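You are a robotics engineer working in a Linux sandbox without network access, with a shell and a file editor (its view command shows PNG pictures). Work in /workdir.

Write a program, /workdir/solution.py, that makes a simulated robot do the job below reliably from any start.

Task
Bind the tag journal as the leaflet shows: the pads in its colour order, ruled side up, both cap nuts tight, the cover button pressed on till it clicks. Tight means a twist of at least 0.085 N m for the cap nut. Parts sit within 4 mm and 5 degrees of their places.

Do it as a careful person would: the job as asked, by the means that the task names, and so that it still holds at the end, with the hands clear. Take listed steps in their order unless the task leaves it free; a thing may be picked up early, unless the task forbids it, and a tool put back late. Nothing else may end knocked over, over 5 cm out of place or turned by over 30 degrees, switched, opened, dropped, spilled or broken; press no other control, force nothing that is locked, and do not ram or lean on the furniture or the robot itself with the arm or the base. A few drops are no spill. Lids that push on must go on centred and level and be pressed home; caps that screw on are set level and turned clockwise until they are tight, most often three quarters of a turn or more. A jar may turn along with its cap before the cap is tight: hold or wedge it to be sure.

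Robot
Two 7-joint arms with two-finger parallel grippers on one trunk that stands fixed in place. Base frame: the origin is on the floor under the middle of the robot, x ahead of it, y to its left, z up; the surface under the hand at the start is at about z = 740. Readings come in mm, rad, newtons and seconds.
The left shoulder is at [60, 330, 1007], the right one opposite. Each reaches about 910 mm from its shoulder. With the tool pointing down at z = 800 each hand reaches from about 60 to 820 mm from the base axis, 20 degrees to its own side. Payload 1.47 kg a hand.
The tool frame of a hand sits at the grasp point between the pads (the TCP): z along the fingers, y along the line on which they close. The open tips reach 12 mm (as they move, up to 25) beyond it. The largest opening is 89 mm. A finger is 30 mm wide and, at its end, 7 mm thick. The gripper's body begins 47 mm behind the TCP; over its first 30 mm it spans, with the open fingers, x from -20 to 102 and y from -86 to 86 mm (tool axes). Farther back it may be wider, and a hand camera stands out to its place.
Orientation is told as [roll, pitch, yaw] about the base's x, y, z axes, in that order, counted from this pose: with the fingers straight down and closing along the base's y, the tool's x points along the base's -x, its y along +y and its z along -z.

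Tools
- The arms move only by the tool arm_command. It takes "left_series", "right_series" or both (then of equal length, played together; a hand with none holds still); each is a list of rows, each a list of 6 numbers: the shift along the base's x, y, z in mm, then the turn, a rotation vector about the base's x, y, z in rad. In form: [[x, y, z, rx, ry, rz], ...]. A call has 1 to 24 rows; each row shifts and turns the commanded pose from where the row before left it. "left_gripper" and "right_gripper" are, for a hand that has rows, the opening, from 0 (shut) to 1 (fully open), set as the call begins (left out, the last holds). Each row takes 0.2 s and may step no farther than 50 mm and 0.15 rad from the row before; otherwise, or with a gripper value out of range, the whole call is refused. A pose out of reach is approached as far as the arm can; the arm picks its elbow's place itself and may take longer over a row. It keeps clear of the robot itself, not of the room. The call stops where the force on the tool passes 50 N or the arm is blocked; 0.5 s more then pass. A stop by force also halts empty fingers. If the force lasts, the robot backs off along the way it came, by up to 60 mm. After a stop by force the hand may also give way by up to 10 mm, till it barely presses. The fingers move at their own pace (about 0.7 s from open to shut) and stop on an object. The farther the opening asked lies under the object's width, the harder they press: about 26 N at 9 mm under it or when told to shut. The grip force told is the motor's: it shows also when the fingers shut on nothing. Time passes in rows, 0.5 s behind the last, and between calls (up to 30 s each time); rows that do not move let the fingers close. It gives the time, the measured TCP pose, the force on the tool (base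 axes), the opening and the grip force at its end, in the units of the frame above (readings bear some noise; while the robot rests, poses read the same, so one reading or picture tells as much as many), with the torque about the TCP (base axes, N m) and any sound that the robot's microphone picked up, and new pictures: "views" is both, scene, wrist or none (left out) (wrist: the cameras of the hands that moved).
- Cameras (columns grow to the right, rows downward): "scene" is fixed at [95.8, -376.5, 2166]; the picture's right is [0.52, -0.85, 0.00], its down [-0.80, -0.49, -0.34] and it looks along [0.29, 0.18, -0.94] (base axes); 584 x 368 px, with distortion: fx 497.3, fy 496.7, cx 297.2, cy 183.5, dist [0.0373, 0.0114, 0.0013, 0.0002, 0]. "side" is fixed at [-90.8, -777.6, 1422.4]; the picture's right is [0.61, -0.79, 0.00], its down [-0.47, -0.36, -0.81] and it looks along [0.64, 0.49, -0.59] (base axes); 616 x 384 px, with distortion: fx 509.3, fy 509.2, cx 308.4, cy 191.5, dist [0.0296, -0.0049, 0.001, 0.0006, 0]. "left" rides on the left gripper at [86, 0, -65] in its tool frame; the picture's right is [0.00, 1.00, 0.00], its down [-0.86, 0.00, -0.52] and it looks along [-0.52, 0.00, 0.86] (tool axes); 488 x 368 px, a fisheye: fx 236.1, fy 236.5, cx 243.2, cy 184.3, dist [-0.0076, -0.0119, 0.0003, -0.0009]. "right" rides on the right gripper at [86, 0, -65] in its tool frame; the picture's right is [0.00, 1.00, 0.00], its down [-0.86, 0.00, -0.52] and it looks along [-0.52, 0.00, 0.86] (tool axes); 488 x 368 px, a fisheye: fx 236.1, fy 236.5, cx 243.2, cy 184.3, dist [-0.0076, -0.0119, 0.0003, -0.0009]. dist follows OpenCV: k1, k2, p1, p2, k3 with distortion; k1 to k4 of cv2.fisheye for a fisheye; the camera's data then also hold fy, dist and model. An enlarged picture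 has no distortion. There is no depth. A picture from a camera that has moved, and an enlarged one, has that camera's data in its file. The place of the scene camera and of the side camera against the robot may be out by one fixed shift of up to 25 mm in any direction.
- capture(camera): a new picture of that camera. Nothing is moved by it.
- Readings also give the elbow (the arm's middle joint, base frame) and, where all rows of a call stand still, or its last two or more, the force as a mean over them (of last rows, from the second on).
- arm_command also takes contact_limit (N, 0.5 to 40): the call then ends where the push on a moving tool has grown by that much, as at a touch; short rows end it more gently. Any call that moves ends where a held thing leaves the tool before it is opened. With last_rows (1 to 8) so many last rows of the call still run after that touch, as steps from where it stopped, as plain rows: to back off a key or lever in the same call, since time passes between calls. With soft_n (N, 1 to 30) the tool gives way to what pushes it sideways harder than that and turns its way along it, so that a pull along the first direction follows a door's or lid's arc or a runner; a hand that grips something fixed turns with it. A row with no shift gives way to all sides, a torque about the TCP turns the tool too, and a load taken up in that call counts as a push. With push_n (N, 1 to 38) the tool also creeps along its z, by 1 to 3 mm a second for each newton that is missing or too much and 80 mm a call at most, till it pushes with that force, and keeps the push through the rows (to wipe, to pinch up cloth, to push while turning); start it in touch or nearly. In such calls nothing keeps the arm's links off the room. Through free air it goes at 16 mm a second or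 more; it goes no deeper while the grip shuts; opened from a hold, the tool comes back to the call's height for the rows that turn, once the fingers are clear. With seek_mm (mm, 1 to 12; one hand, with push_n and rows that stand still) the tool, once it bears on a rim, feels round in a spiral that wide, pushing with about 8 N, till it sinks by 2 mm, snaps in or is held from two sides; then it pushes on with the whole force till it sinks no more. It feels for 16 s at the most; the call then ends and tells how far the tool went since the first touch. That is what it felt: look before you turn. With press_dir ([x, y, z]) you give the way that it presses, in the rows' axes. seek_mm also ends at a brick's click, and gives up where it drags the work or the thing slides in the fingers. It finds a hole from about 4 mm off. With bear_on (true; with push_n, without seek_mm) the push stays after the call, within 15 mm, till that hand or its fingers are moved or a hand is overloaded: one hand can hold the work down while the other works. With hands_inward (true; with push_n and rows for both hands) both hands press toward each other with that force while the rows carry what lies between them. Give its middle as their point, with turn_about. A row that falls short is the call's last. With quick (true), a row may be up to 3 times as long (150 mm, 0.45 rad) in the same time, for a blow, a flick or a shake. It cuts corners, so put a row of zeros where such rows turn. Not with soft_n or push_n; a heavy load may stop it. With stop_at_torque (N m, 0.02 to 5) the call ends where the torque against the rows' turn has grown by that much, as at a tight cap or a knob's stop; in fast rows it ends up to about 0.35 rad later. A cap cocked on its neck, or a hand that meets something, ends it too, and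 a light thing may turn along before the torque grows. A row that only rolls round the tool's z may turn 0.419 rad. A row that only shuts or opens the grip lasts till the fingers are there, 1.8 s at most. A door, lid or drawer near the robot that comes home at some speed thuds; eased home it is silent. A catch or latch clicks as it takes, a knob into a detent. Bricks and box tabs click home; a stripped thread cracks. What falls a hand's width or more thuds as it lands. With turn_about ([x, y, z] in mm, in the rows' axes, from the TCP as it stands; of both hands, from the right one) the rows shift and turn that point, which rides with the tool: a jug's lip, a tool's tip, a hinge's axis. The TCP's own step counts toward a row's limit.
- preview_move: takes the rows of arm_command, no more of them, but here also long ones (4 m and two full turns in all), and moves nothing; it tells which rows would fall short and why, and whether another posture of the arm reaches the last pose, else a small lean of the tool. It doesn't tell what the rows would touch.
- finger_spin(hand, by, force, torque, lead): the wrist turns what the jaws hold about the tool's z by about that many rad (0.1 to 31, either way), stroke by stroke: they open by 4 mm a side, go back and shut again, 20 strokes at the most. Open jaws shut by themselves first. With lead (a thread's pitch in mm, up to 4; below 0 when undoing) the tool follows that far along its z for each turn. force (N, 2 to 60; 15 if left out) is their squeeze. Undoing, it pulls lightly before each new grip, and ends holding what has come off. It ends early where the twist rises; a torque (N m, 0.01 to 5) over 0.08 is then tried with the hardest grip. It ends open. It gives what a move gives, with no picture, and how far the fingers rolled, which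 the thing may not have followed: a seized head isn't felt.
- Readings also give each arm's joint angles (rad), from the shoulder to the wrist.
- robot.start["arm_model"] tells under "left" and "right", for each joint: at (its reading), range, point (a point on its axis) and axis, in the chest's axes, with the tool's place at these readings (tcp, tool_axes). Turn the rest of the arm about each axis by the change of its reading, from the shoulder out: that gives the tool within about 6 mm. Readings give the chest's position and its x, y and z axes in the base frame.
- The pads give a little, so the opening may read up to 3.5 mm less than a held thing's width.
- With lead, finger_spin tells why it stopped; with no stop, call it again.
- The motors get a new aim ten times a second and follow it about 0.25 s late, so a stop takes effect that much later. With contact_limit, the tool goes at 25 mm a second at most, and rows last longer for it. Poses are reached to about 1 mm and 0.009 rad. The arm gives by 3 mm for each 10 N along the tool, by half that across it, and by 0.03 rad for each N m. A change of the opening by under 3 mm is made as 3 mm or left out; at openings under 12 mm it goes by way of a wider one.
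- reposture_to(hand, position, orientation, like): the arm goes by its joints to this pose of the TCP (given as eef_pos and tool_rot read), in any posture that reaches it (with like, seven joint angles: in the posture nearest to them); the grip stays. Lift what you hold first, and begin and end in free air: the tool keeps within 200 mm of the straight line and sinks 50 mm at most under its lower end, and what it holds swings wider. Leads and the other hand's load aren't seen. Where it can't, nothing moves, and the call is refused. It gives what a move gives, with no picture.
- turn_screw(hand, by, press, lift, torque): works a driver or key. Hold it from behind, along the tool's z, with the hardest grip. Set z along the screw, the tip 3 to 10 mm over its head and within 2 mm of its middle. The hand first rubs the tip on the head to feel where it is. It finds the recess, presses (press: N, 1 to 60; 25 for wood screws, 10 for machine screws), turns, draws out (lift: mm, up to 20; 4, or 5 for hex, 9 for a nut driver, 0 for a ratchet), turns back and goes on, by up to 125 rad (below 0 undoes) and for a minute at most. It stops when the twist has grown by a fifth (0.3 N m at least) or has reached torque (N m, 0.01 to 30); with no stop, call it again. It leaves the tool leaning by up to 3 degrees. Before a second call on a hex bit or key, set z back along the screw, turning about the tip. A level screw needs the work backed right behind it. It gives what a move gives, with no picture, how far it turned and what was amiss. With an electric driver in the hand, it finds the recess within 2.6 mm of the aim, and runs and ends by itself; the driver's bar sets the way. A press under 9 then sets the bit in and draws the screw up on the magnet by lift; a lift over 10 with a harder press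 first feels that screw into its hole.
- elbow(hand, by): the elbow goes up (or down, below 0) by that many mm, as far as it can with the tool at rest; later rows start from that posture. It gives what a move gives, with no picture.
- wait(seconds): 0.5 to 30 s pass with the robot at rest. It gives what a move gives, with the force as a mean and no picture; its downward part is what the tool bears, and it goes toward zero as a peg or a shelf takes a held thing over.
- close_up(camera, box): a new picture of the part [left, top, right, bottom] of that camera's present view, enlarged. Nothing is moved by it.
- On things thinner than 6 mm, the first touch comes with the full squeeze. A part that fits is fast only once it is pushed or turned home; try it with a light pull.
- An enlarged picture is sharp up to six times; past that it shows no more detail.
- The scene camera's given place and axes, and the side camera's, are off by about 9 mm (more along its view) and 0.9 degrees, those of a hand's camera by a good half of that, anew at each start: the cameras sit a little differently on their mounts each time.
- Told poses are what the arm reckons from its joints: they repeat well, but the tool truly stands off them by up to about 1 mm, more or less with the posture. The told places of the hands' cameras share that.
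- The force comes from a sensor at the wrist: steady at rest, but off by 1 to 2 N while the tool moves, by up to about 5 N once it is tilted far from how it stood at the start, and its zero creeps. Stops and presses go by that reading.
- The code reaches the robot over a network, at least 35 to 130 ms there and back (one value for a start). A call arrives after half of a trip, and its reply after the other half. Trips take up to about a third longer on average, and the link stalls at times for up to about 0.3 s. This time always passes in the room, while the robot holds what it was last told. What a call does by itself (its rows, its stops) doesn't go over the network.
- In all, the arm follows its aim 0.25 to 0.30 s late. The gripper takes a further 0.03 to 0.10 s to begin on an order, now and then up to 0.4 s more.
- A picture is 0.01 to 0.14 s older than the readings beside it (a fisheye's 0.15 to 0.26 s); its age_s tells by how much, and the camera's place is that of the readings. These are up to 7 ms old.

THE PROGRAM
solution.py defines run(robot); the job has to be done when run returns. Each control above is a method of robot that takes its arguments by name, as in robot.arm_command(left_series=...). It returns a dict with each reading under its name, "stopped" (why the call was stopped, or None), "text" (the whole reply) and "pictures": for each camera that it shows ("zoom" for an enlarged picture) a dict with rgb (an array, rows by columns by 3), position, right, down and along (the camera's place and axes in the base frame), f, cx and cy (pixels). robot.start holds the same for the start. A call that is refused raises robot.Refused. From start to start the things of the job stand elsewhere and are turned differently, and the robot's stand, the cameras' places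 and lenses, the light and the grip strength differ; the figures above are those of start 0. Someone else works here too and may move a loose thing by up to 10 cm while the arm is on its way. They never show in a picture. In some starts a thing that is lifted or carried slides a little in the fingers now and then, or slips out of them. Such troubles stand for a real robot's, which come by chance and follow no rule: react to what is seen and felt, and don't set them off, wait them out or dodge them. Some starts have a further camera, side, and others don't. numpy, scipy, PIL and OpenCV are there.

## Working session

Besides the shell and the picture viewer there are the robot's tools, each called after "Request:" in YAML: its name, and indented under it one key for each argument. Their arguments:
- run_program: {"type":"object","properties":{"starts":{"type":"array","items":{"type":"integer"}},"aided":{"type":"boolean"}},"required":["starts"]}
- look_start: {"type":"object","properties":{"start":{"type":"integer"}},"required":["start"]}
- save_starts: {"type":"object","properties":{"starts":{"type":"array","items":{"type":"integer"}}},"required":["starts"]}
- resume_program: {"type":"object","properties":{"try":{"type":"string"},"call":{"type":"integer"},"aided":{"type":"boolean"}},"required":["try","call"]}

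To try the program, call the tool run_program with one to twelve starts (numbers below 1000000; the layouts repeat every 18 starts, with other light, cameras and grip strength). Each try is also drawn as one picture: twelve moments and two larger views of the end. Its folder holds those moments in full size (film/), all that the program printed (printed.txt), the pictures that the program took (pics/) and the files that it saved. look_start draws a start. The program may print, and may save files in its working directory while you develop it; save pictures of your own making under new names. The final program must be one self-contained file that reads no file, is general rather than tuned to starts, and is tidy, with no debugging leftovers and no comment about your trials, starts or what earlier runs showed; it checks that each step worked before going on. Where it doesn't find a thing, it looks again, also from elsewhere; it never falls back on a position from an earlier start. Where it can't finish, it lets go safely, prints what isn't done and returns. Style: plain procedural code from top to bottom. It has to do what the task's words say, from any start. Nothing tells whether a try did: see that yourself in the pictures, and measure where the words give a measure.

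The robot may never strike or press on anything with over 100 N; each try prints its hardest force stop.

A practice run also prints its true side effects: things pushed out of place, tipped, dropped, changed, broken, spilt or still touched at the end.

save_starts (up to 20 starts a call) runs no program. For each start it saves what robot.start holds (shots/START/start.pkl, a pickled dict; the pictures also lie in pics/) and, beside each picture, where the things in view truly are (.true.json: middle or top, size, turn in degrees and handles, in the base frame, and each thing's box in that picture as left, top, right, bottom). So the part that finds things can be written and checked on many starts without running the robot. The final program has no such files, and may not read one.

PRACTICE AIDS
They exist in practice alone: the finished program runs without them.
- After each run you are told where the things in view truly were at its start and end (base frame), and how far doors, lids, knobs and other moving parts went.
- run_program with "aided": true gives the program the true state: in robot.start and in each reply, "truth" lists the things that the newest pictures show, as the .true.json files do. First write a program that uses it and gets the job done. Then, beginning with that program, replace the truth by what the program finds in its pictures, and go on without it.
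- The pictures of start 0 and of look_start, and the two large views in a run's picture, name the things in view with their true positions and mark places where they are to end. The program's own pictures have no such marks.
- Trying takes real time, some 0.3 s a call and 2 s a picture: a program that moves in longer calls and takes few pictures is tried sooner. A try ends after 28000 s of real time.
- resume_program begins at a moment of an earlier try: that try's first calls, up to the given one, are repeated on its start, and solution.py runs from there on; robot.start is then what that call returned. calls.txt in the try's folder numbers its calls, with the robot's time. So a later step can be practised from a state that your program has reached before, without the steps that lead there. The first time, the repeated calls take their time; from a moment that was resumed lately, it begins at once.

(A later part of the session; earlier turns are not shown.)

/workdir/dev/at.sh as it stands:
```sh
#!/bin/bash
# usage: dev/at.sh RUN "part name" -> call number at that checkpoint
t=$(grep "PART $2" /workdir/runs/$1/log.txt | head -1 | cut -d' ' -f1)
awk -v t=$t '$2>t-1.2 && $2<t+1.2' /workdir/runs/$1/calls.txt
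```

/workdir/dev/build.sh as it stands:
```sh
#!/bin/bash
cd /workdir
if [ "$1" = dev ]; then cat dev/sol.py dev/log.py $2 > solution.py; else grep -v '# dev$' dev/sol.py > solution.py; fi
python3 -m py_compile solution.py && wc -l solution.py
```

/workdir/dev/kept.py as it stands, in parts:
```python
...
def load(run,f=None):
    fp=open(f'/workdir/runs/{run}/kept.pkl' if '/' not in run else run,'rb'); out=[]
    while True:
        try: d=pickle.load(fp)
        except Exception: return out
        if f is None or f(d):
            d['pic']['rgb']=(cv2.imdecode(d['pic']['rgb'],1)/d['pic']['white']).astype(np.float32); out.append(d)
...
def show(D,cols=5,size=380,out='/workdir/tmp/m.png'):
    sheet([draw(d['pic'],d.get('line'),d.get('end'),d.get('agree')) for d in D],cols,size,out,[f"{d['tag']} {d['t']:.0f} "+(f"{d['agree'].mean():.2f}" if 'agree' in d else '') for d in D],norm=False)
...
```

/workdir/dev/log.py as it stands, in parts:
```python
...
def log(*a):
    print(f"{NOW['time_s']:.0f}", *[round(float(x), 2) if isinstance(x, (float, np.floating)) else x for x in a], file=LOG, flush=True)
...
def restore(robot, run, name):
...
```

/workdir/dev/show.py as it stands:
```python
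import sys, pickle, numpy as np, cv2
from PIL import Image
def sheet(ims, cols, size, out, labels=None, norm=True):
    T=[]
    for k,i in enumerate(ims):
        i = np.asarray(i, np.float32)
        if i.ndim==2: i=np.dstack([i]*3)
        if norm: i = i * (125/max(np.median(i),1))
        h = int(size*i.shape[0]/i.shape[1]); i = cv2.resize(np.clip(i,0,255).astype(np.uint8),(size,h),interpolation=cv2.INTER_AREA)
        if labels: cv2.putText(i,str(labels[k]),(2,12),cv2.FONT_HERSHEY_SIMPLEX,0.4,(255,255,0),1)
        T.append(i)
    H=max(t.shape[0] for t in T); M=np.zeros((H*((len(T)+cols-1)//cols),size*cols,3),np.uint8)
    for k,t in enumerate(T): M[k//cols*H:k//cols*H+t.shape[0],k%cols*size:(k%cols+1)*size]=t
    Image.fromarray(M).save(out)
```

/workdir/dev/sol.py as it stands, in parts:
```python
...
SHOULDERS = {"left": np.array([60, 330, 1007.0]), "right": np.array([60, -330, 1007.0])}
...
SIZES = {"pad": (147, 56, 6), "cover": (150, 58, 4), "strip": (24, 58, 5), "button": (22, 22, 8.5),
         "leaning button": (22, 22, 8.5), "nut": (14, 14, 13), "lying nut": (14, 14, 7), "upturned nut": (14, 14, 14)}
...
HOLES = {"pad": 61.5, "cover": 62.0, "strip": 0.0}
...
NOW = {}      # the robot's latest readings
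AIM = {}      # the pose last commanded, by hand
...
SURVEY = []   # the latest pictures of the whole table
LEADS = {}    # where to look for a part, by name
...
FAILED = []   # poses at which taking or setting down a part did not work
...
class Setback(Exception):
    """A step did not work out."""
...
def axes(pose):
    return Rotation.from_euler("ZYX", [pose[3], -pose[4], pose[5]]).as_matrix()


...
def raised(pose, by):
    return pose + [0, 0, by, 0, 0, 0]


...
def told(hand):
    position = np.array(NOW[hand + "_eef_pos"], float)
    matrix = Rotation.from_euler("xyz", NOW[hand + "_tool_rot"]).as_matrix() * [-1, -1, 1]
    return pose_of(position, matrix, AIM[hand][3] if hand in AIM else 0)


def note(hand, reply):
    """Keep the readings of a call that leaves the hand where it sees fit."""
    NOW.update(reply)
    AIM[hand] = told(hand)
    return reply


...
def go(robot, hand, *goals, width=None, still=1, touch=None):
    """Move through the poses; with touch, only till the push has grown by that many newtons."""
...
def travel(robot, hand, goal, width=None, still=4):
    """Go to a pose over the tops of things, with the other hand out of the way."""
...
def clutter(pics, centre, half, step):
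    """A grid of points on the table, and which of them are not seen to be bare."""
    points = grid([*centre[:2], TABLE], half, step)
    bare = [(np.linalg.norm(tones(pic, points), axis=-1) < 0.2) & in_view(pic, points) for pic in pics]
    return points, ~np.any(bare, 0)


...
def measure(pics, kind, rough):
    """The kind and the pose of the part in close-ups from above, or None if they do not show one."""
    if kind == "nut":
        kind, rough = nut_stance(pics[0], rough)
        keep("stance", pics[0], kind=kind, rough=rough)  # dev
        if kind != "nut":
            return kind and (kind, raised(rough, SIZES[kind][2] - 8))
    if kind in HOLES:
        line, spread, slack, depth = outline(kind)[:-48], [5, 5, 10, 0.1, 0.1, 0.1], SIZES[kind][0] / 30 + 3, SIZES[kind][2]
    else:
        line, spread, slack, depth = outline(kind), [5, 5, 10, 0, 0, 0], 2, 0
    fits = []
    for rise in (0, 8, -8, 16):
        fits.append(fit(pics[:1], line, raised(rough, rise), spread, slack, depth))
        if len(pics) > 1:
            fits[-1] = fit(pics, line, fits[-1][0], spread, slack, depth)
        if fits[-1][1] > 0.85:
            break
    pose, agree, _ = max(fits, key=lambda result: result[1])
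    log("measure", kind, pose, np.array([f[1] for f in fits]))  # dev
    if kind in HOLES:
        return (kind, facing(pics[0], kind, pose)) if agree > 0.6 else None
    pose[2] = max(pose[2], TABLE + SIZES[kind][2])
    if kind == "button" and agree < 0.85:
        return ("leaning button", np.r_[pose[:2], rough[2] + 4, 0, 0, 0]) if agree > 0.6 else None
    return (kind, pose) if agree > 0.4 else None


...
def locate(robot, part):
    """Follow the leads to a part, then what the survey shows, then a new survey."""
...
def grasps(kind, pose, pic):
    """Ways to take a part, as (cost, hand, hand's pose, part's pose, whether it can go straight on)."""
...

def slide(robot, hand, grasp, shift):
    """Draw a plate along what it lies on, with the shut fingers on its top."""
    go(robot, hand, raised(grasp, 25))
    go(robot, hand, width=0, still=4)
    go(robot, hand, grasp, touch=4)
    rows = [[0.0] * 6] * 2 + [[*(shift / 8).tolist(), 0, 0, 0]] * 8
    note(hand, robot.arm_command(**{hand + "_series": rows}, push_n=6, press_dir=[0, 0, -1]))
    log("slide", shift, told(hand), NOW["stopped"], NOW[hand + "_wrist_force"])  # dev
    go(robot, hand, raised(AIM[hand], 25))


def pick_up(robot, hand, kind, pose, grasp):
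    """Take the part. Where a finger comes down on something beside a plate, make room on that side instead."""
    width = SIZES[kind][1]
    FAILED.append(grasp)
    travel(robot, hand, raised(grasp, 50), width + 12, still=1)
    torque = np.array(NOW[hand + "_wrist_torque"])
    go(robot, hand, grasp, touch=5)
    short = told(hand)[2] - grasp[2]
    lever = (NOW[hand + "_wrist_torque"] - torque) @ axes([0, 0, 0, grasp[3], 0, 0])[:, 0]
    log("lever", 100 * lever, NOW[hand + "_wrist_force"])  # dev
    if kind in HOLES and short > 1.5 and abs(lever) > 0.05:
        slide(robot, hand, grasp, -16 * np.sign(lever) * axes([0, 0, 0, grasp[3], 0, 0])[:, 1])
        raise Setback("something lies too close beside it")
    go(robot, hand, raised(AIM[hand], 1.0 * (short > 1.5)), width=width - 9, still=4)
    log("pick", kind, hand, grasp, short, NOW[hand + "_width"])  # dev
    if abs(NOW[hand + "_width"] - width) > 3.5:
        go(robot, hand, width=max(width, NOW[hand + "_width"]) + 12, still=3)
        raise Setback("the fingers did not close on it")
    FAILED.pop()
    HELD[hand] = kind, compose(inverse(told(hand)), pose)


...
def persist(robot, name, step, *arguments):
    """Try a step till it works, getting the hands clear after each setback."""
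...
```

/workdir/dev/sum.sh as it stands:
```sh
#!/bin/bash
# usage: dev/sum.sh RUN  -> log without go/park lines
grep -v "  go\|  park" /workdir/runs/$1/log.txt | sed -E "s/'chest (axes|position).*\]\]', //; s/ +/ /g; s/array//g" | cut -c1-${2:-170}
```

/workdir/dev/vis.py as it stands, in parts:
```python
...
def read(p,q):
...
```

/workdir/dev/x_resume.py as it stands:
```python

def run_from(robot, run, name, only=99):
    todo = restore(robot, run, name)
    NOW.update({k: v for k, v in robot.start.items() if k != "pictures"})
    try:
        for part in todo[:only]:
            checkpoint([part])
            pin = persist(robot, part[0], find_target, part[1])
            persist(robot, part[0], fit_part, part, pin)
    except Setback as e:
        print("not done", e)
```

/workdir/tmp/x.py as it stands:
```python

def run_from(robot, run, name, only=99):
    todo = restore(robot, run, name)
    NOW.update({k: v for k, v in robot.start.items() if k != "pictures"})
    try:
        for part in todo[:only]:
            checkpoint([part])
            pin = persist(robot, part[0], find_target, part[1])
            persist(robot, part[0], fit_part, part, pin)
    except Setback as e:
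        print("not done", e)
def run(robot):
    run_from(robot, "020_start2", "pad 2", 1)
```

```bash
cd /workdir; dev/sum.sh 021_start2 150 | grep -v "facing\|pin post" | head -70
```

```text
147 PART pad 2
150 journal [ 678.38 -299.03 762. 0.01 0. 0. ] 36.02
155 inspect pad 2 [ 519.25 -515.8 756. ] [([ 515.25, -515.8 , 756. , 0.26])]
155 measure pad [ 517.29 -516.72 758.7 0.27 -0. 0.01] [0.98]
155 grasp pad 2 0.07 right [ 520.78 -515.96 774.86 0.27 -0. 0.01] True
160 lever -3.43 [-0.1, 0.1, -0.4]
161 pick pad right [ 520.78 -515.96 774.86 0.27 -0. 0.01] -0.56 56.0
163 SETBACK pad 2 stopped in row 4 (right hand): the held thing left the tool
169 inspect pad 2 [ 552.6 -448.5 756. ] [([ 528.6 , -492.5 , 756. , 0.26])]
171 inspect pad 2 [ 528.6 -492.5 756. ] [([ 528.6 , -492.5 , 756. , 0.26])]
171 measure pad [ 527.03 -492.06 758.74 0.26 -0.01 0.02] [0.99]
171 grasp pad 2 0.06 right [ 530.63 -491.5 774.89 0.26 -0.01 0.02] True
176 lever 4.42 [-0.4, 0.7, 0.6]
178 pick pad right [ 530.63 -491.5 774.89 0.26 -0.01 0.02] 3.31 47.6
180 SETBACK pad 2 the fingers did not close on it
186 inspect pad 2 [ 527.03 -492.06 756. ] [([ 527.03, -492.06, 756. , 0.26])]
186 measure pad [ 526.87 -491.33 759.31 0.27 -0. 0.01] [0.95]
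186 grasp pad 2 2.06 right [ 550.14 -485.22 775.4 0.27 -0. 0.01] False
191 lever 1.84 [-0.3, 0.3, 0.8]
193 pick pad right [ 550.14 -485.22 775.4 0.27 -0. 0.01] 3.3 47.6
195 SETBACK pad 2 the fingers did not close on it
202 inspect pad 2 [ 526.87 -491.33 756. ] [([ 526.87, -491.33, 756. , 0.26])]
202 measure pad [ 527.32 -490.63 758.82 0.29 -0.01 0.01] [0.99]
202 grasp pad 2 2.07 right [ 504.5 -497.69 775.16 0.29 -0.01 0.01] False
207 lever 0.2 [-0.6, 0.0, 0.3]
209 pick pad right [ 504.5 -497.69 775.16 0.29 -0.01 0.01] 3.44 47.6
211 SETBACK pad 2 the fingers did not close on it
217 inspect pad 2 [ 527.32 -490.63 756. ] [([ 527.32, -490.63, 756. , 0.31])]
217 measure pad [ 528.09 -489.23 759.18 0.29 -0.03 0.01] [0.76 0.77 0.76 0.77]
217 grasp pad 2 3.06 right [ 532.04 -488.25 775.23 0.29 -0.03 0.01] True
222 lever 3.07 [0.0, 0.2, 0.6]
224 pick pad right [ 532.04 -488.25 775.23 0.29 -0.03 0.01] 3.67 47.6
225 SETBACK pad 2 the fingers did not close on it
233 inspect pad 2 [ 528.09 -489.23 756. ] [([ 528.09, -489.23, 756. , 0.31])]
233 measure pad [ 527.15 -489.61 758.84 0.31 -0. 0. ] [0.96]
233 grasp pad 2 3.56 right [ 521.41 -491.53 779.38 0.31 0.75 0. ] False
238 lever 5.64 [0.2, -0.5, 1.1]
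245 slide [ 4.89 -15.23 -0. ] [ 527.5 -504.7 788.1 0.31 0.75 0.01] None [0.3, 1.9, 5.8]
246 SETBACK pad 2 something lies too close beside it
253 inspect pad 2 [ 527.15 -489.61 756. ] [([ 535.15, -501.61, 756. , 0.31])]
255 inspect pad 2 [ 535.15 -501.61 756. ] [([ 535.15, -501.61, 756. , 0.31])]
255 measure pad [ 534.19 -503.08 758.78 0.31 -0.01 0. ] [1.]
255 grasp pad 2 0.07 right [ 537.63 -502.02 774.94 0.31 -0.01 0. ] True
260 lever 1.29 [0.1, 0.3, -0.5]
262 pick pad right [ 537.63 -502.02 774.94 0.31 -0.01 0. ] 0.16 56.0
264 SETBACK pad 2 stopped in row 6 (right hand): the held thing left the tool
270 inspect pad 2 [ 579.5 -400. 756. ] [([ 555.5 , -452. , 756. , 0.26])]
272 inspect pad 2 [ 555.5 -452. 756. ] [([ 555.5 , -448. , 756. , 0.26])]
272 measure pad [ 556.3 -448.59 765.26 0.24 -0.01 0.01] [1.]
272 grasp pad 2 0.05 right [ 559.93 -447.88 782.9 0.24 -0.01 0.01] True
277 lever 0.2 [0.3, 0.4, -0.5]
279 pick pad right [ 559.93 -447.88 782.9 0.24 -0.01 0.01] -0.2 56.0
282 in hand pad [ -3.76 0.14 -17.92 0. 0.01 -0.01] [-0.24 -0.06 -0.44 0. 0.01 -0.01] [0.78]
285 line up [ 0.19 0.26 57.63] [ 0. -0. 0.]
288 lower -0.93 True
294 inspect pad 2 [ 616.88 -299.43 770. ] [([ 616.88, -299.43, 770. , 0. ])]
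294 measure pad [ 616.12 -299.08 767.05 0.01 0.01 -0.01] [0.99]
294 seated pad [-0.76 0.35 -0.95 -0. 0.01 -0.01]
```

```bash
cd /workdir; python3 - <<'E'
s=open('dev/sol.py').read()
old=s[s.index("def slide("):s.index("    go(robot, hand, raised(AIM[hand], 1.0 * (short > 1.5))")]
new='''def bear_down(robot, hand, shift=(0, 0, 0)):
    """Rest lightly on what the fingers touch, while shifting along it."""
    rows = [[0.0] * 6] * 2 + [(np.r_[shift, 0, 0, 0] / 6).tolist()] * 6
    note(hand, robot.arm_command(**{hand + "_series": rows}, push_n=6, press_dir=[0, 0, -1]))


def make_room(robot, hand, grasp):
    """If one finger has come down on something beside a plate, draw the plate away from it by its top."""
    along, across, _ = axes([0, 0, 0, grasp[3], 0, 0]).T
    torque = np.array(NOW[hand + "_wrist_torque"])
    bear_down(robot, hand)
    lever = (NOW[hand + "_wrist_torque"] - torque) @ along
    log("lever", 100 * lever, NOW[hand + "_wrist_force"])  # dev
    if abs(lever) > 0.08:
        go(robot, hand, raised(grasp, 25))
        go(robot, hand, width=0, still=4)
        go(robot, hand, grasp, touch=4)
        bear_down(robot, hand, -16 * np.sign(lever) * across)
        raise Setback("something lies too close beside it")


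def pick_up(robot, hand, kind, pose, grasp):
    width = SIZES[kind][1]
    FAILED.append(grasp)
    travel(robot, hand, raised(grasp, 50), width + 12, still=1)
    go(robot, hand, grasp, touch=5)
    short = told(hand)[2] - grasp[2]
    if kind in HOLES and short > 1.5:
        make_room(robot, hand, grasp)
'''
s=s.replace(old,new)
s=s.replace("go(robot, hand, raised(AIM[hand], 1.0 * (short > 1.5)), width=width - 9, still=4)","go(robot, hand, raised(grasp, (short + 1) * (short > 1.5)), width=width - 9, still=4)")
open('dev/sol.py','w').write(s)
E
dev/build.sh dev tmp/x.py
```

```text
1104 solution.py
```

Request:
resume_program:
  try: "020_start2"
  call: 82

```text
start 2: the program ran to its end; ended at 179 s after 24 calls; force stops 0; side effects: none; picture: runs/022_start2/film.png
truly, at the start (base frame, mm): paper pad middle [521.0, 2.0, 757.0], turned -83.0 degrees; paper pad middle [516.0, -517.0, 757.0], turned -75.0 degrees; paper pad middle [551.0, -172.0, 757.0], turned -80.0 degrees; paper pad middle [508.0, 89.0, 757.0], turned -83.0 degrees; paper pad middle [563.0, -687.0, 757.0], turned -75.0 degrees; paper pad middle [495.0, -432.0, 757.0], turned -73.0 degrees; paper pad middle [534.0, -85.0, 757.0], turned -83.0 degrees; cover board middle [539.0, -602.0, 758.0], turned -75.0 degrees; binding strip middle [667.0, 38.0, 756.0], turned -75.0 degrees; cap nut middle [759.0, -255.0, 747.0], turned -98.0 degrees; cap nut middle [807.0, -626.0, 747.0], turned -116.0 degrees; cover button middle [713.0, -418.0, 746.0], turned 145.0 degrees; back board middle [615.0, -300.0, 783.0], turned -90.0 degrees; paper rest middle [526.0, -42.0, 747.0], turned -81.0 degrees; paper rest middle [525.0, -560.0, 747.0], turned -75.0 degrees; fittings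 board middle [676.0, 4.0, 747.0], turned -75.0 degrees
truly, at the end (base frame, mm): paper pad middle [616.0, -299.0, 759.0], turned -90.0 degrees; paper pad middle [616.0, -300.0, 765.0], turned -90.0 degrees; paper pad middle [551.0, -172.0, 757.0], turned -80.0 degrees; paper pad middle [508.0, 89.0, 757.0], turned -83.0 degrees; paper pad middle [563.0, -687.0, 757.0], turned -75.0 degrees; paper pad middle [495.0, -432.0, 757.0], turned -73.0 degrees; paper pad middle [534.0, -85.0, 757.0], turned -83.0 degrees; cover board middle [539.0, -602.0, 758.0], turned -75.0 degrees; binding strip middle [667.0, 38.0, 756.0], turned -75.0 degrees; cap nut middle [759.0, -255.0, 747.0], turned -98.0 degrees; cap nut middle [807.0, -626.0, 747.0], turned -116.0 degrees; cover button middle [713.0, -418.0, 746.0], turned 145.0 degrees; back board middle [615.0, -300.0, 783.0], turned -90.0 degrees; paper rest middle [525.0, -560.0, 747.0], turned -75.0 degrees; paper rest middle [526.0, -42.0, 747.0], turned -81.0 degrees; leaflet middle [888.0, -218.0, 873.0], turned -88.0 degrees
```

```bash
cd /workdir; awk '$2>160 && $2<172' runs/021_start2/calls.txt; sed -i 's/    NOW.update({k: v for k, v in robot.start.items() if k != "pictures"})/    for hand in SHOULDERS: note(hand, robot.start)/' dev/x_resume.py; cat > dev/mk.sh <<'E'
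#!/bin/bash
# usage: dev/mk.sh RUN "part name" [count]  -> solution.py that resumes at that part
cd /workdir; cat dev/x_resume.py > tmp/x.py
printf 'def run(robot):\n    run_from(robot, "%s", "%s", %s)\n' "$1" "$2" "${3:-99}" >> tmp/x.py
dev/build.sh dev tmp/x.py
E
chmod +x dev/mk.sh; dev/mk.sh 020_start2 "pad 2" 1
```

```text
92 161.3 s arm_command
93 162.8 s arm_command
94 164.4 s arm_command
95 165.7 s reposture_to
96 168.7 s arm_command
97 168.8 s capture
98 171.1 s arm_command
99 171.1 s capture
100 171.2 s close_up
1104 solution.py
```

Request:
resume_program:
  try: "021_start2"
  call: 95

```text
start 2: the program ran to its end; ended at 232 s after 44 calls; force stops 0; side effects: none; picture: runs/023_start2/film.png
truly, at the start (base frame, mm): paper pad middle [521.0, 2.0, 757.0], turned -83.0 degrees; paper pad middle [516.0, -517.0, 757.0], turned -75.0 degrees; paper pad middle [551.0, -172.0, 757.0], turned -80.0 degrees; paper pad middle [508.0, 89.0, 757.0], turned -83.0 degrees; paper pad middle [563.0, -687.0, 757.0], turned -75.0 degrees; paper pad middle [495.0, -432.0, 757.0], turned -73.0 degrees; paper pad middle [534.0, -85.0, 757.0], turned -83.0 degrees; cover board middle [539.0, -602.0, 758.0], turned -75.0 degrees; binding strip middle [667.0, 38.0, 756.0], turned -75.0 degrees; cap nut middle [759.0, -255.0, 747.0], turned -98.0 degrees; cap nut middle [807.0, -626.0, 747.0], turned -116.0 degrees; cover button middle [713.0, -418.0, 746.0], turned 145.0 degrees; back board middle [615.0, -300.0, 783.0], turned -90.0 degrees; paper rest middle [526.0, -42.0, 747.0], turned -81.0 degrees; paper rest middle [525.0, -560.0, 747.0], turned -75.0 degrees; fittings board middle [676.0, 4.0, 747.0], turned -75.0 degrees
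truly, at the end (base frame, mm): paper pad middle [616.0, -299.0, 759.0], turned -90.0 degrees; paper pad middle [616.0, -299.0, 765.0], turned -90.0 degrees; paper pad middle [551.0, -172.0, 757.0], turned -80.0 degrees; paper pad middle [508.0, 89.0, 757.0], turned -83.0 degrees; paper pad middle [563.0, -687.0, 757.0], turned -75.0 degrees; paper pad middle [495.0, -432.0, 757.0], turned -73.0 degrees; paper pad middle [534.0, -85.0, 757.0], turned -83.0 degrees; cover board middle [539.0, -602.0, 758.0], turned -75.0 degrees; binding strip middle [667.0, 38.0, 756.0], turned -75.0 degrees; cap nut middle [759.0, -255.0, 747.0], turned -98.0 degrees; cap nut middle [807.0, -626.0, 747.0], turned -116.0 degrees; cover button middle [713.0, -418.0, 746.0], turned 145.0 degrees; back board middle [615.0, -300.0, 783.0], turned -90.0 degrees; paper rest middle [525.0, -560.0, 747.0], turned -75.0 degrees; paper rest middle [526.0, -42.0, 747.0], turned -81.0 degrees; leaflet middle [888.0, -218.0, 873.0], turned -88.0 degrees
```

```bash
cd /workdir; dev/sum.sh 023_start2 150 | grep -v "facing\|pin post" | head -30; dev/mk.sh 020_start5 "first cap nut" 3; awk '$2>503 && $2<512' runs/020_start5/calls.txt
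```

```text
168 PART pad 2
174 journal [ 678.45 -299.11 762. 0.01 0. 0. ] 35.97
178 inspect pad 2 [ 519.25 -515.8 756. ] []
213 inspect pad 2 [ 588.32 -283.51 770. ] [([ 584.32, -287.51, 770. , 0. ])]
213 measure pad [ 587.32 -286.31 767.34 -0. -0. 0.01] [0.95]
213 grasp pad 2 1.22 right [ 590.88 -286.49 785.01 -0. -0. 0.01] True
219 pick pad right [ 590.88 -286.49 785.01 -0. -0. 0.01] -0.71 56.0
222 in hand pad [ -3.75 0.1 -17.92 0. 0. -0.01] [-0.25 0.38 -0.07 -0. 0.01 -0.01] [0.78]
223 line up [ 0.09 0.3 57.88] [ 0. -0. 0.]
226 lower -1.56 True
232 inspect pad 2 [ 616.95 -299.44 770. ] [([ 616.95, -299.44, 770. , 0. ])]
232 measure pad [ 616.79 -299.1 766.82 0.01 0. -0. ] [1.]
232 seated pad [-0.16 0.34 -1.18 0. 0. -0. ]
1104 solution.py
321 504.2 s arm_command
322 506.1 s arm_command
323 508.6 s reposture_to
```

```bash
cd /workdir; cat dev/x_resume.py > tmp/x.py; cat >> tmp/x.py <<'E'
def run(robot):
    todo = restore(robot, "020_start2", "pad 2")
    for hand in SHOULDERS: note(hand, robot.start)
    part = todo[0]; LEADS[part[0]] = []
    kind, pose, pic = locate(robot, part)
    cost, hand, grasp, pose, direct = min(grasps(kind, pose, pic), key=lambda option: option[0])
    go(robot, hand, raised(grasp, 60), width=0); 
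    go(robot, hand, grasp, touch=4)
    bear_down(robot, hand, 29 * axes(grasp)[:, 1])
    go(robot, hand, raised(AIM[hand], 60))
    persist(robot, part[0], fit_part, part, None)
E
dev/build.sh dev tmp/x.py
```

```text
1113 solution.py
```

Request:
resume_program:
  try: "020_start2"
  call: 82

```text
start 2: the program ran to its end; ended at 223 s after 48 calls; force stops 0; side effects: none; picture: runs/024_start2/film.png
truly, at the start (base frame, mm): paper pad middle [521.0, 2.0, 757.0], turned -83.0 degrees; paper pad middle [516.0, -517.0, 757.0], turned -75.0 degrees; paper pad middle [551.0, -172.0, 757.0], turned -80.0 degrees; paper pad middle [508.0, 89.0, 757.0], turned -83.0 degrees; paper pad middle [563.0, -687.0, 757.0], turned -75.0 degrees; paper pad middle [495.0, -432.0, 757.0], turned -73.0 degrees; paper pad middle [534.0, -85.0, 757.0], turned -83.0 degrees; cover board middle [539.0, -602.0, 758.0], turned -75.0 degrees; binding strip middle [667.0, 38.0, 756.0], turned -75.0 degrees; cap nut middle [759.0, -255.0, 747.0], turned -98.0 degrees; cap nut middle [807.0, -626.0, 747.0], turned -116.0 degrees; cover button middle [713.0, -418.0, 746.0], turned 145.0 degrees; back board middle [615.0, -300.0, 783.0], turned -90.0 degrees; paper rest middle [526.0, -42.0, 747.0], turned -81.0 degrees; paper rest middle [525.0, -560.0, 747.0], turned -75.0 degrees; fittings board middle [676.0, 4.0, 747.0], turned -75.0 degrees
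truly, at the end (base frame, mm): paper pad middle [616.0, -300.0, 759.0], turned -90.0 degrees; paper pad middle [615.0, -300.0, 765.0], turned -90.0 degrees; paper pad middle [551.0, -172.0, 757.0], turned -80.0 degrees; paper pad middle [508.0, 89.0, 757.0], turned -83.0 degrees; paper pad middle [563.0, -687.0, 757.0], turned -75.0 degrees; paper pad middle [495.0, -432.0, 757.0], turned -73.0 degrees; paper pad middle [534.0, -85.0, 757.0], turned -83.0 degrees; cover board middle [539.0, -602.0, 758.0], turned -75.0 degrees; binding strip middle [667.0, 38.0, 756.0], turned -75.0 degrees; cap nut middle [759.0, -255.0, 747.0], turned -98.0 degrees; cap nut middle [807.0, -626.0, 747.0], turned -116.0 degrees; cover button middle [713.0, -418.0, 746.0], turned 145.0 degrees; back board middle [615.0, -300.0, 783.0], turned -90.0 degrees; paper rest middle [525.0, -560.0, 747.0], turned -75.0 degrees; paper rest middle [526.0, -42.0, 747.0], turned -81.0 degrees; leaflet middle [888.0, -218.0, 873.0], turned -88.0 degrees
pad 2: something lies too close beside it
pad 2: stopped in row 14 (right hand): the held thing left the tool
```

```bash
cd /workdir; dev/sum.sh 024_start2 150 | grep -v "facing\|pin post" | head -30; dev/mk.sh 020_start5 "first cap nut" 3
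```

```text
151 inspect pad 2 [ 519.25 -515.8 756. ] [([ 519.25, -515.8 , 756. , 0.26])]
151 measure pad [ 517.36 -516.82 758.87 0.27 -0. 0.02] [0.98]
161 inspect pad 2 [ 517.36 -516.82 756. ] [([ 513.36, -488.82, 756. , 0.26])]
163 inspect pad 2 [ 513.36 -488.82 756. ] [([ 513.36, -488.82, 756. , 0.26])]
163 measure pad [ 512.03 -490.49 758.64 0.27 -0.01 0. ] [0.99]
163 grasp pad 2 0.06 right [ 515.51 -489.58 774.8 0.27 -0.01 0. ] True
171 lever 28.43 [-2.7, 0.1, 6.5]
177 SETBACK pad 2 something lies too close beside it
183 inspect pad 2 [ 512.03 -490.49 756. ] [([ 520.03, -506.49, 756. , 0.26])]
185 inspect pad 2 [ 520.03 -506.49 756. ] [([ 520.03, -506.49, 756. , 0.26])]
185 measure pad [ 519.18 -505.39 758.66 0.27 -0.01 0.01] [0.99]
185 grasp pad 2 0.06 right [ 522.69 -504.57 774.81 0.27 -0.01 0.01] True
192 pick pad right [ 522.69 -504.57 774.81 0.27 -0.01 0.01] 0.09 56.0
195 SETBACK pad 2 stopped in row 14 (right hand): the held thing left the tool
203 inspect pad 2 [ 620.2 -300.4 770. ] [([ 628.2 , -308.4 , 770. , -0.05])]
203 measure pad [ 614.6 -306.01 795.77 -0. 0.39 0.07] [0.59 0.86]
203 grasp pad 2 1.16 right [ 611.17 -307.15 813.43 -0. 0.39 0.07] True
210 pick pad right [ 611.17 -307.15 813.43 -0. 0.39 0.07] -0.83 56.0
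212 in hand pad [ -2.57 0.08 -18.2 -0. 0. -0.03] [ 1.09 -0.46 -0.25 -0. 0. -0.03] [0.76]
213 line up [-0.32 0.15 57.45] [ 0. -0. 0.]
217 lower 0.07 True
222 inspect pad 2 [ 616.49 -299.75 770. ] [([ 616.49, -299.75, 770. , 0. ])]
222 measure pad [ 616.43 -299.38 766.93 0. -0. -0.01] [0.99]
222 seated pad [-0.06 0.38 -1.07 0. -0. -0.01]
1104 solution.py
```

Request:
resume_program:
  try: "020_start5"
  call: 323

```text
start 5: the program ran to its end; ended at 2255 s after 801 calls; force stops 0; side effects: none; picture: runs/025_start5/film.png
truly, at the start (base frame, mm): paper pad middle [470.0, 62.0, 757.0], turned -74.0 degrees; paper pad middle [612.0, -496.0, 757.0], turned -102.0 degrees; paper pad middle [525.0, -106.0, 757.0], turned -72.0 degrees; paper pad middle [445.0, 146.0, 757.0], turned -74.0 degrees; paper pad middle [574.0, -668.0, 757.0], turned -102.0 degrees; paper pad middle [633.0, -411.0, 757.0], turned -101.0 degrees; paper pad middle [496.0, -23.0, 757.0], turned -74.0 degrees; cover board middle [593.0, -582.0, 758.0], turned -102.0 degrees; binding strip middle [699.0, 100.0, 756.0], turned -68.0 degrees; cap nut middle [803.0, -51.0, 747.0], turned -53.0 degrees; cap nut middle [765.0, -445.0, 747.0], turned -149.0 degrees; cover button middle [760.0, -272.0, 746.0], turned 49.0 degrees; paper rest middle [481.0, 19.0, 747.0], turned -73.0 degrees; back board middle [615.0, -250.0, 783.0], turned -90.0 degrees; fittings board middle [712.0, 68.0, 747.0], turned -68.0 degrees
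truly, at the end (base frame, mm): paper pad middle [616.0, -250.0, 759.0], turned -90.0 degrees; paper pad middle [616.0, -250.0, 765.0], turned -90.0 degrees; paper pad middle [616.0, -251.0, 771.0], turned -90.0 degrees; paper pad middle [617.0, -251.0, 777.0], turned -90.0 degrees; paper pad middle [617.0, -250.0, 783.0], turned -90.0 degrees; paper pad middle [617.0, -251.0, 789.0], turned -90.0 degrees; paper pad middle [617.0, -250.0, 795.0], turned -90.0 degrees; cover board middle [616.0, -250.0, 802.0], turned -90.0 degrees; binding strip middle [678.0, -250.0, 804.0], turned -90.0 degrees; cap nut middle [678.0, -232.0, 814.0], turned -155.0 degrees; cap nut middle [677.0, -268.0, 814.0], turned 173.0 degrees; cover button middle [460.0, -280.0, 746.0], turned 45.0 degrees; paper rest middle [599.0, -538.0, 747.0], turned -102.0 degrees
first cap nut: stopped in row 8 (right hand): the held thing left the tool
button: it could not be brought to its place
button: it could not be brought to its place
button: it could not be brought to its place
button: it could not be brought to its place
button: it could not be brought to its place
button: it could not be brought to its place
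button: it could not be brought to its place
button: it could not be brought to its place
button: it could not be brought to its place
not done button
```

```bash
cd /workdir; dev/sum.sh 025_start5 150 | sed -n '1,/PART second/p' | grep "grasp\|pick\|aside\|SETB\|measure"; dev/sum.sh 025_start5 150 | sed -n '/PART button/,$p' | head -24; python3 - <<'E'
import sys; sys.path.insert(0,'dev')
from kept import *
D=load('025_start5',lambda d:d['tag']=='fit' and abs(d['line'][0,0]-10.85)<.01)
E=[]
for d in D:
    if not E or abs(E[-1]['t']-d['t'])>.01: E.append(d)
show(E[:4],4,390)
E
```

```text
525 measure nut [865. -4.17 755.56 0. 0. 0. ] [0.72 0.72 0.72 0.72]
525 grasp first cap nut 4.52 right [849.39 -4.17 772.14 0. 1.05 0. ] False
534 pick nut right [849.39 -4.17 772.14 0. 1.05 0. ] -0.24 13.7
536 SETBACK first cap nut stopped in row 8 (right hand): the held thing left the tool
553 grasp first cap nut 2.06 right [709.16 -87.69 766.27 0.91 -0. 0. ] False
560 pick lying nut right [709.16 -87.69 766.27 0.91 -0. 0. ] 2.13 14.1
568 aside right [ 360. -140. 764.83 -0.7 1.1 0. ] -1.33
586 measure nut [ 371.98 -147.78 753.25 0. 0. 0. ] [0.92]
586 grasp first cap nut 0.0 right [ 371.98 -147.78 769.52 0.52 -0. 0. ] True
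593 pick nut right [ 371.98 -147.78 769.52 0.52 -0. 0. ] 0.08 14.1
997 PART button
1001 pin stud [ 581.35 -250.69 806. ] 0.97 1.0
1007 inspect button [ 761.01 -269.41 748. ] [([ 760.87, -271.12, 748. , 0. ]), ([ 649.29, -242.84, 815. , 0. ])]
1007 measure button [ 762.11 -271.94 748.12 0. 0. 0. ] [0.95]
1007 grasp button 2.01 right [ 750.11 -271.94 767.26 -0. -0. 0. ] False
1016 pick button right [ 750.11 -271.94 767.26 -0. -0. 0. ] -0.06 21.7
1022 aside right [ 460. -280. 765.36 0. 0.01 0. ] 1.24
1035 inspect button [ 472.31 -279.97 748. ] [([ 472.17, -280.11, 748. , 0. ])]
1035 measure button [ 472.26 -280.79 746.49 0. 0. 0. ] [0.77 0.75 0.75 0.75]
1035 grasp button 1.01 right [ 472.26 -280.79 768.76 0. -0. 0. ] False
1042 pick leaning button right [ 472.26 -280.79 768.76 0. -0. 0. ] -0.06 21.7
1046 aside right [ 460. -280. 765.27 0. 0. 0. ] 1.53
1058 inspect button [ 460.36 -279.06 748. ] [([ 460.22, -279.2 , 748. , 0. ])]
1058 measure button [ 460.92 -280.86 746.03 0. 0. 0. ] [0.77 0.73 0.75 0.73]
1058 grasp button 1.01 right [ 460.92 -280.86 768.76 0. -0. 0. ] False
1066 pick leaning button right [ 460.92 -280.86 768.76 0. -0. 0. ] 0.04 21.7
1070 aside right [ 460. -280. 765.26 0. -0. 0. ] 2.94
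1081 inspect button [ 460.63 -279.5 748. ] [([ 460.48, -279.64, 748. , 0. ])]
1081 measure button [ 460.72 -281.66 746.25 0. 0. 0. ] [0.75 0.75 0.75 0.75]
1081 grasp button 1.01 right [ 460.72 -281.66 768.76 -0. -0. 0. ] False
1088 pick leaning button right [ 460.72 -281.66 768.76 -0. -0. 0. ] -0.06 21.7
1092 aside right [ 460. -280. 765.29 0. -0. 0. ] 3.41
1104 inspect button [ 459.32 -280.16 748. ] [([ 457.6 , -278.73, 748. , 0. ])]
1104 measure button [ 458.73 -280.41 746.33 0. 0. 0. ] [0.75 0.73 0.75 0.75]
```

View /workdir/tmp/m.png

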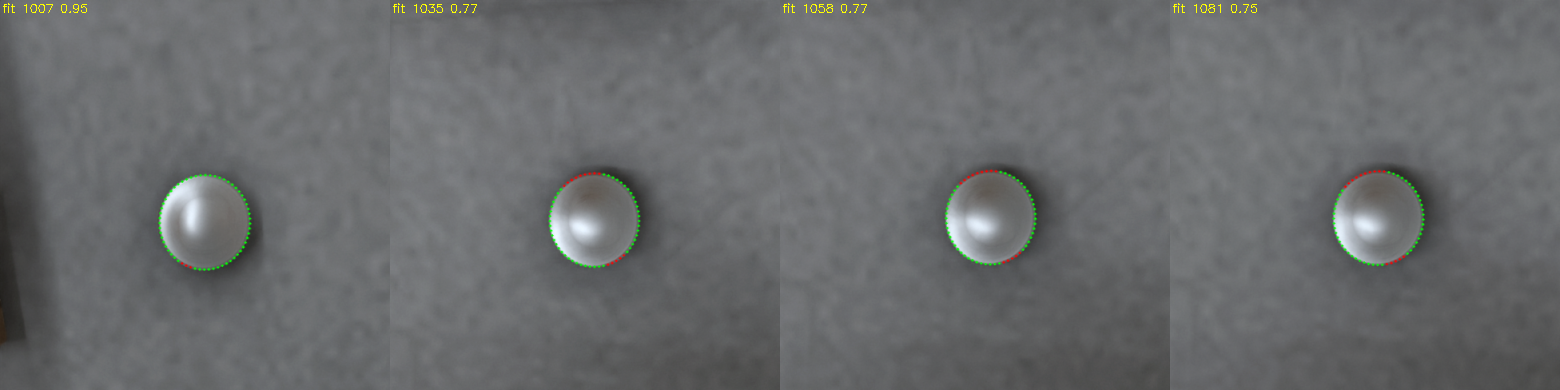

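```bash
cd /workdir; python3 - <<'E'
s=open('dev/sol.py').read()
a='''    if kind == "button" and agree < 0.85:
        return ("leaning button", np.r_[pose[:2], rough[2] + 4, 0, 0, 0]) if agree > 0.6 else None
    return (kind, pose) if agree > 0.4 else None
'''
b='''    if kind == "button" and 0.55 < agree < 0.85 and clutter(SURVEY, pose, 20, 2)[1].mean() > 0.1:
        return "leaning button", np.r_[pose[:2], rough[2] + 4, 0, 0, 0]
    return (kind, pose) if agree > (0.55 if kind == "button" else 0.4) else None
'''
assert a in s
open('dev/sol.py','w').write(s.replace(a,b))
E
dev/build.sh dev; nproc
```

```text
1091 solution.py
2
```

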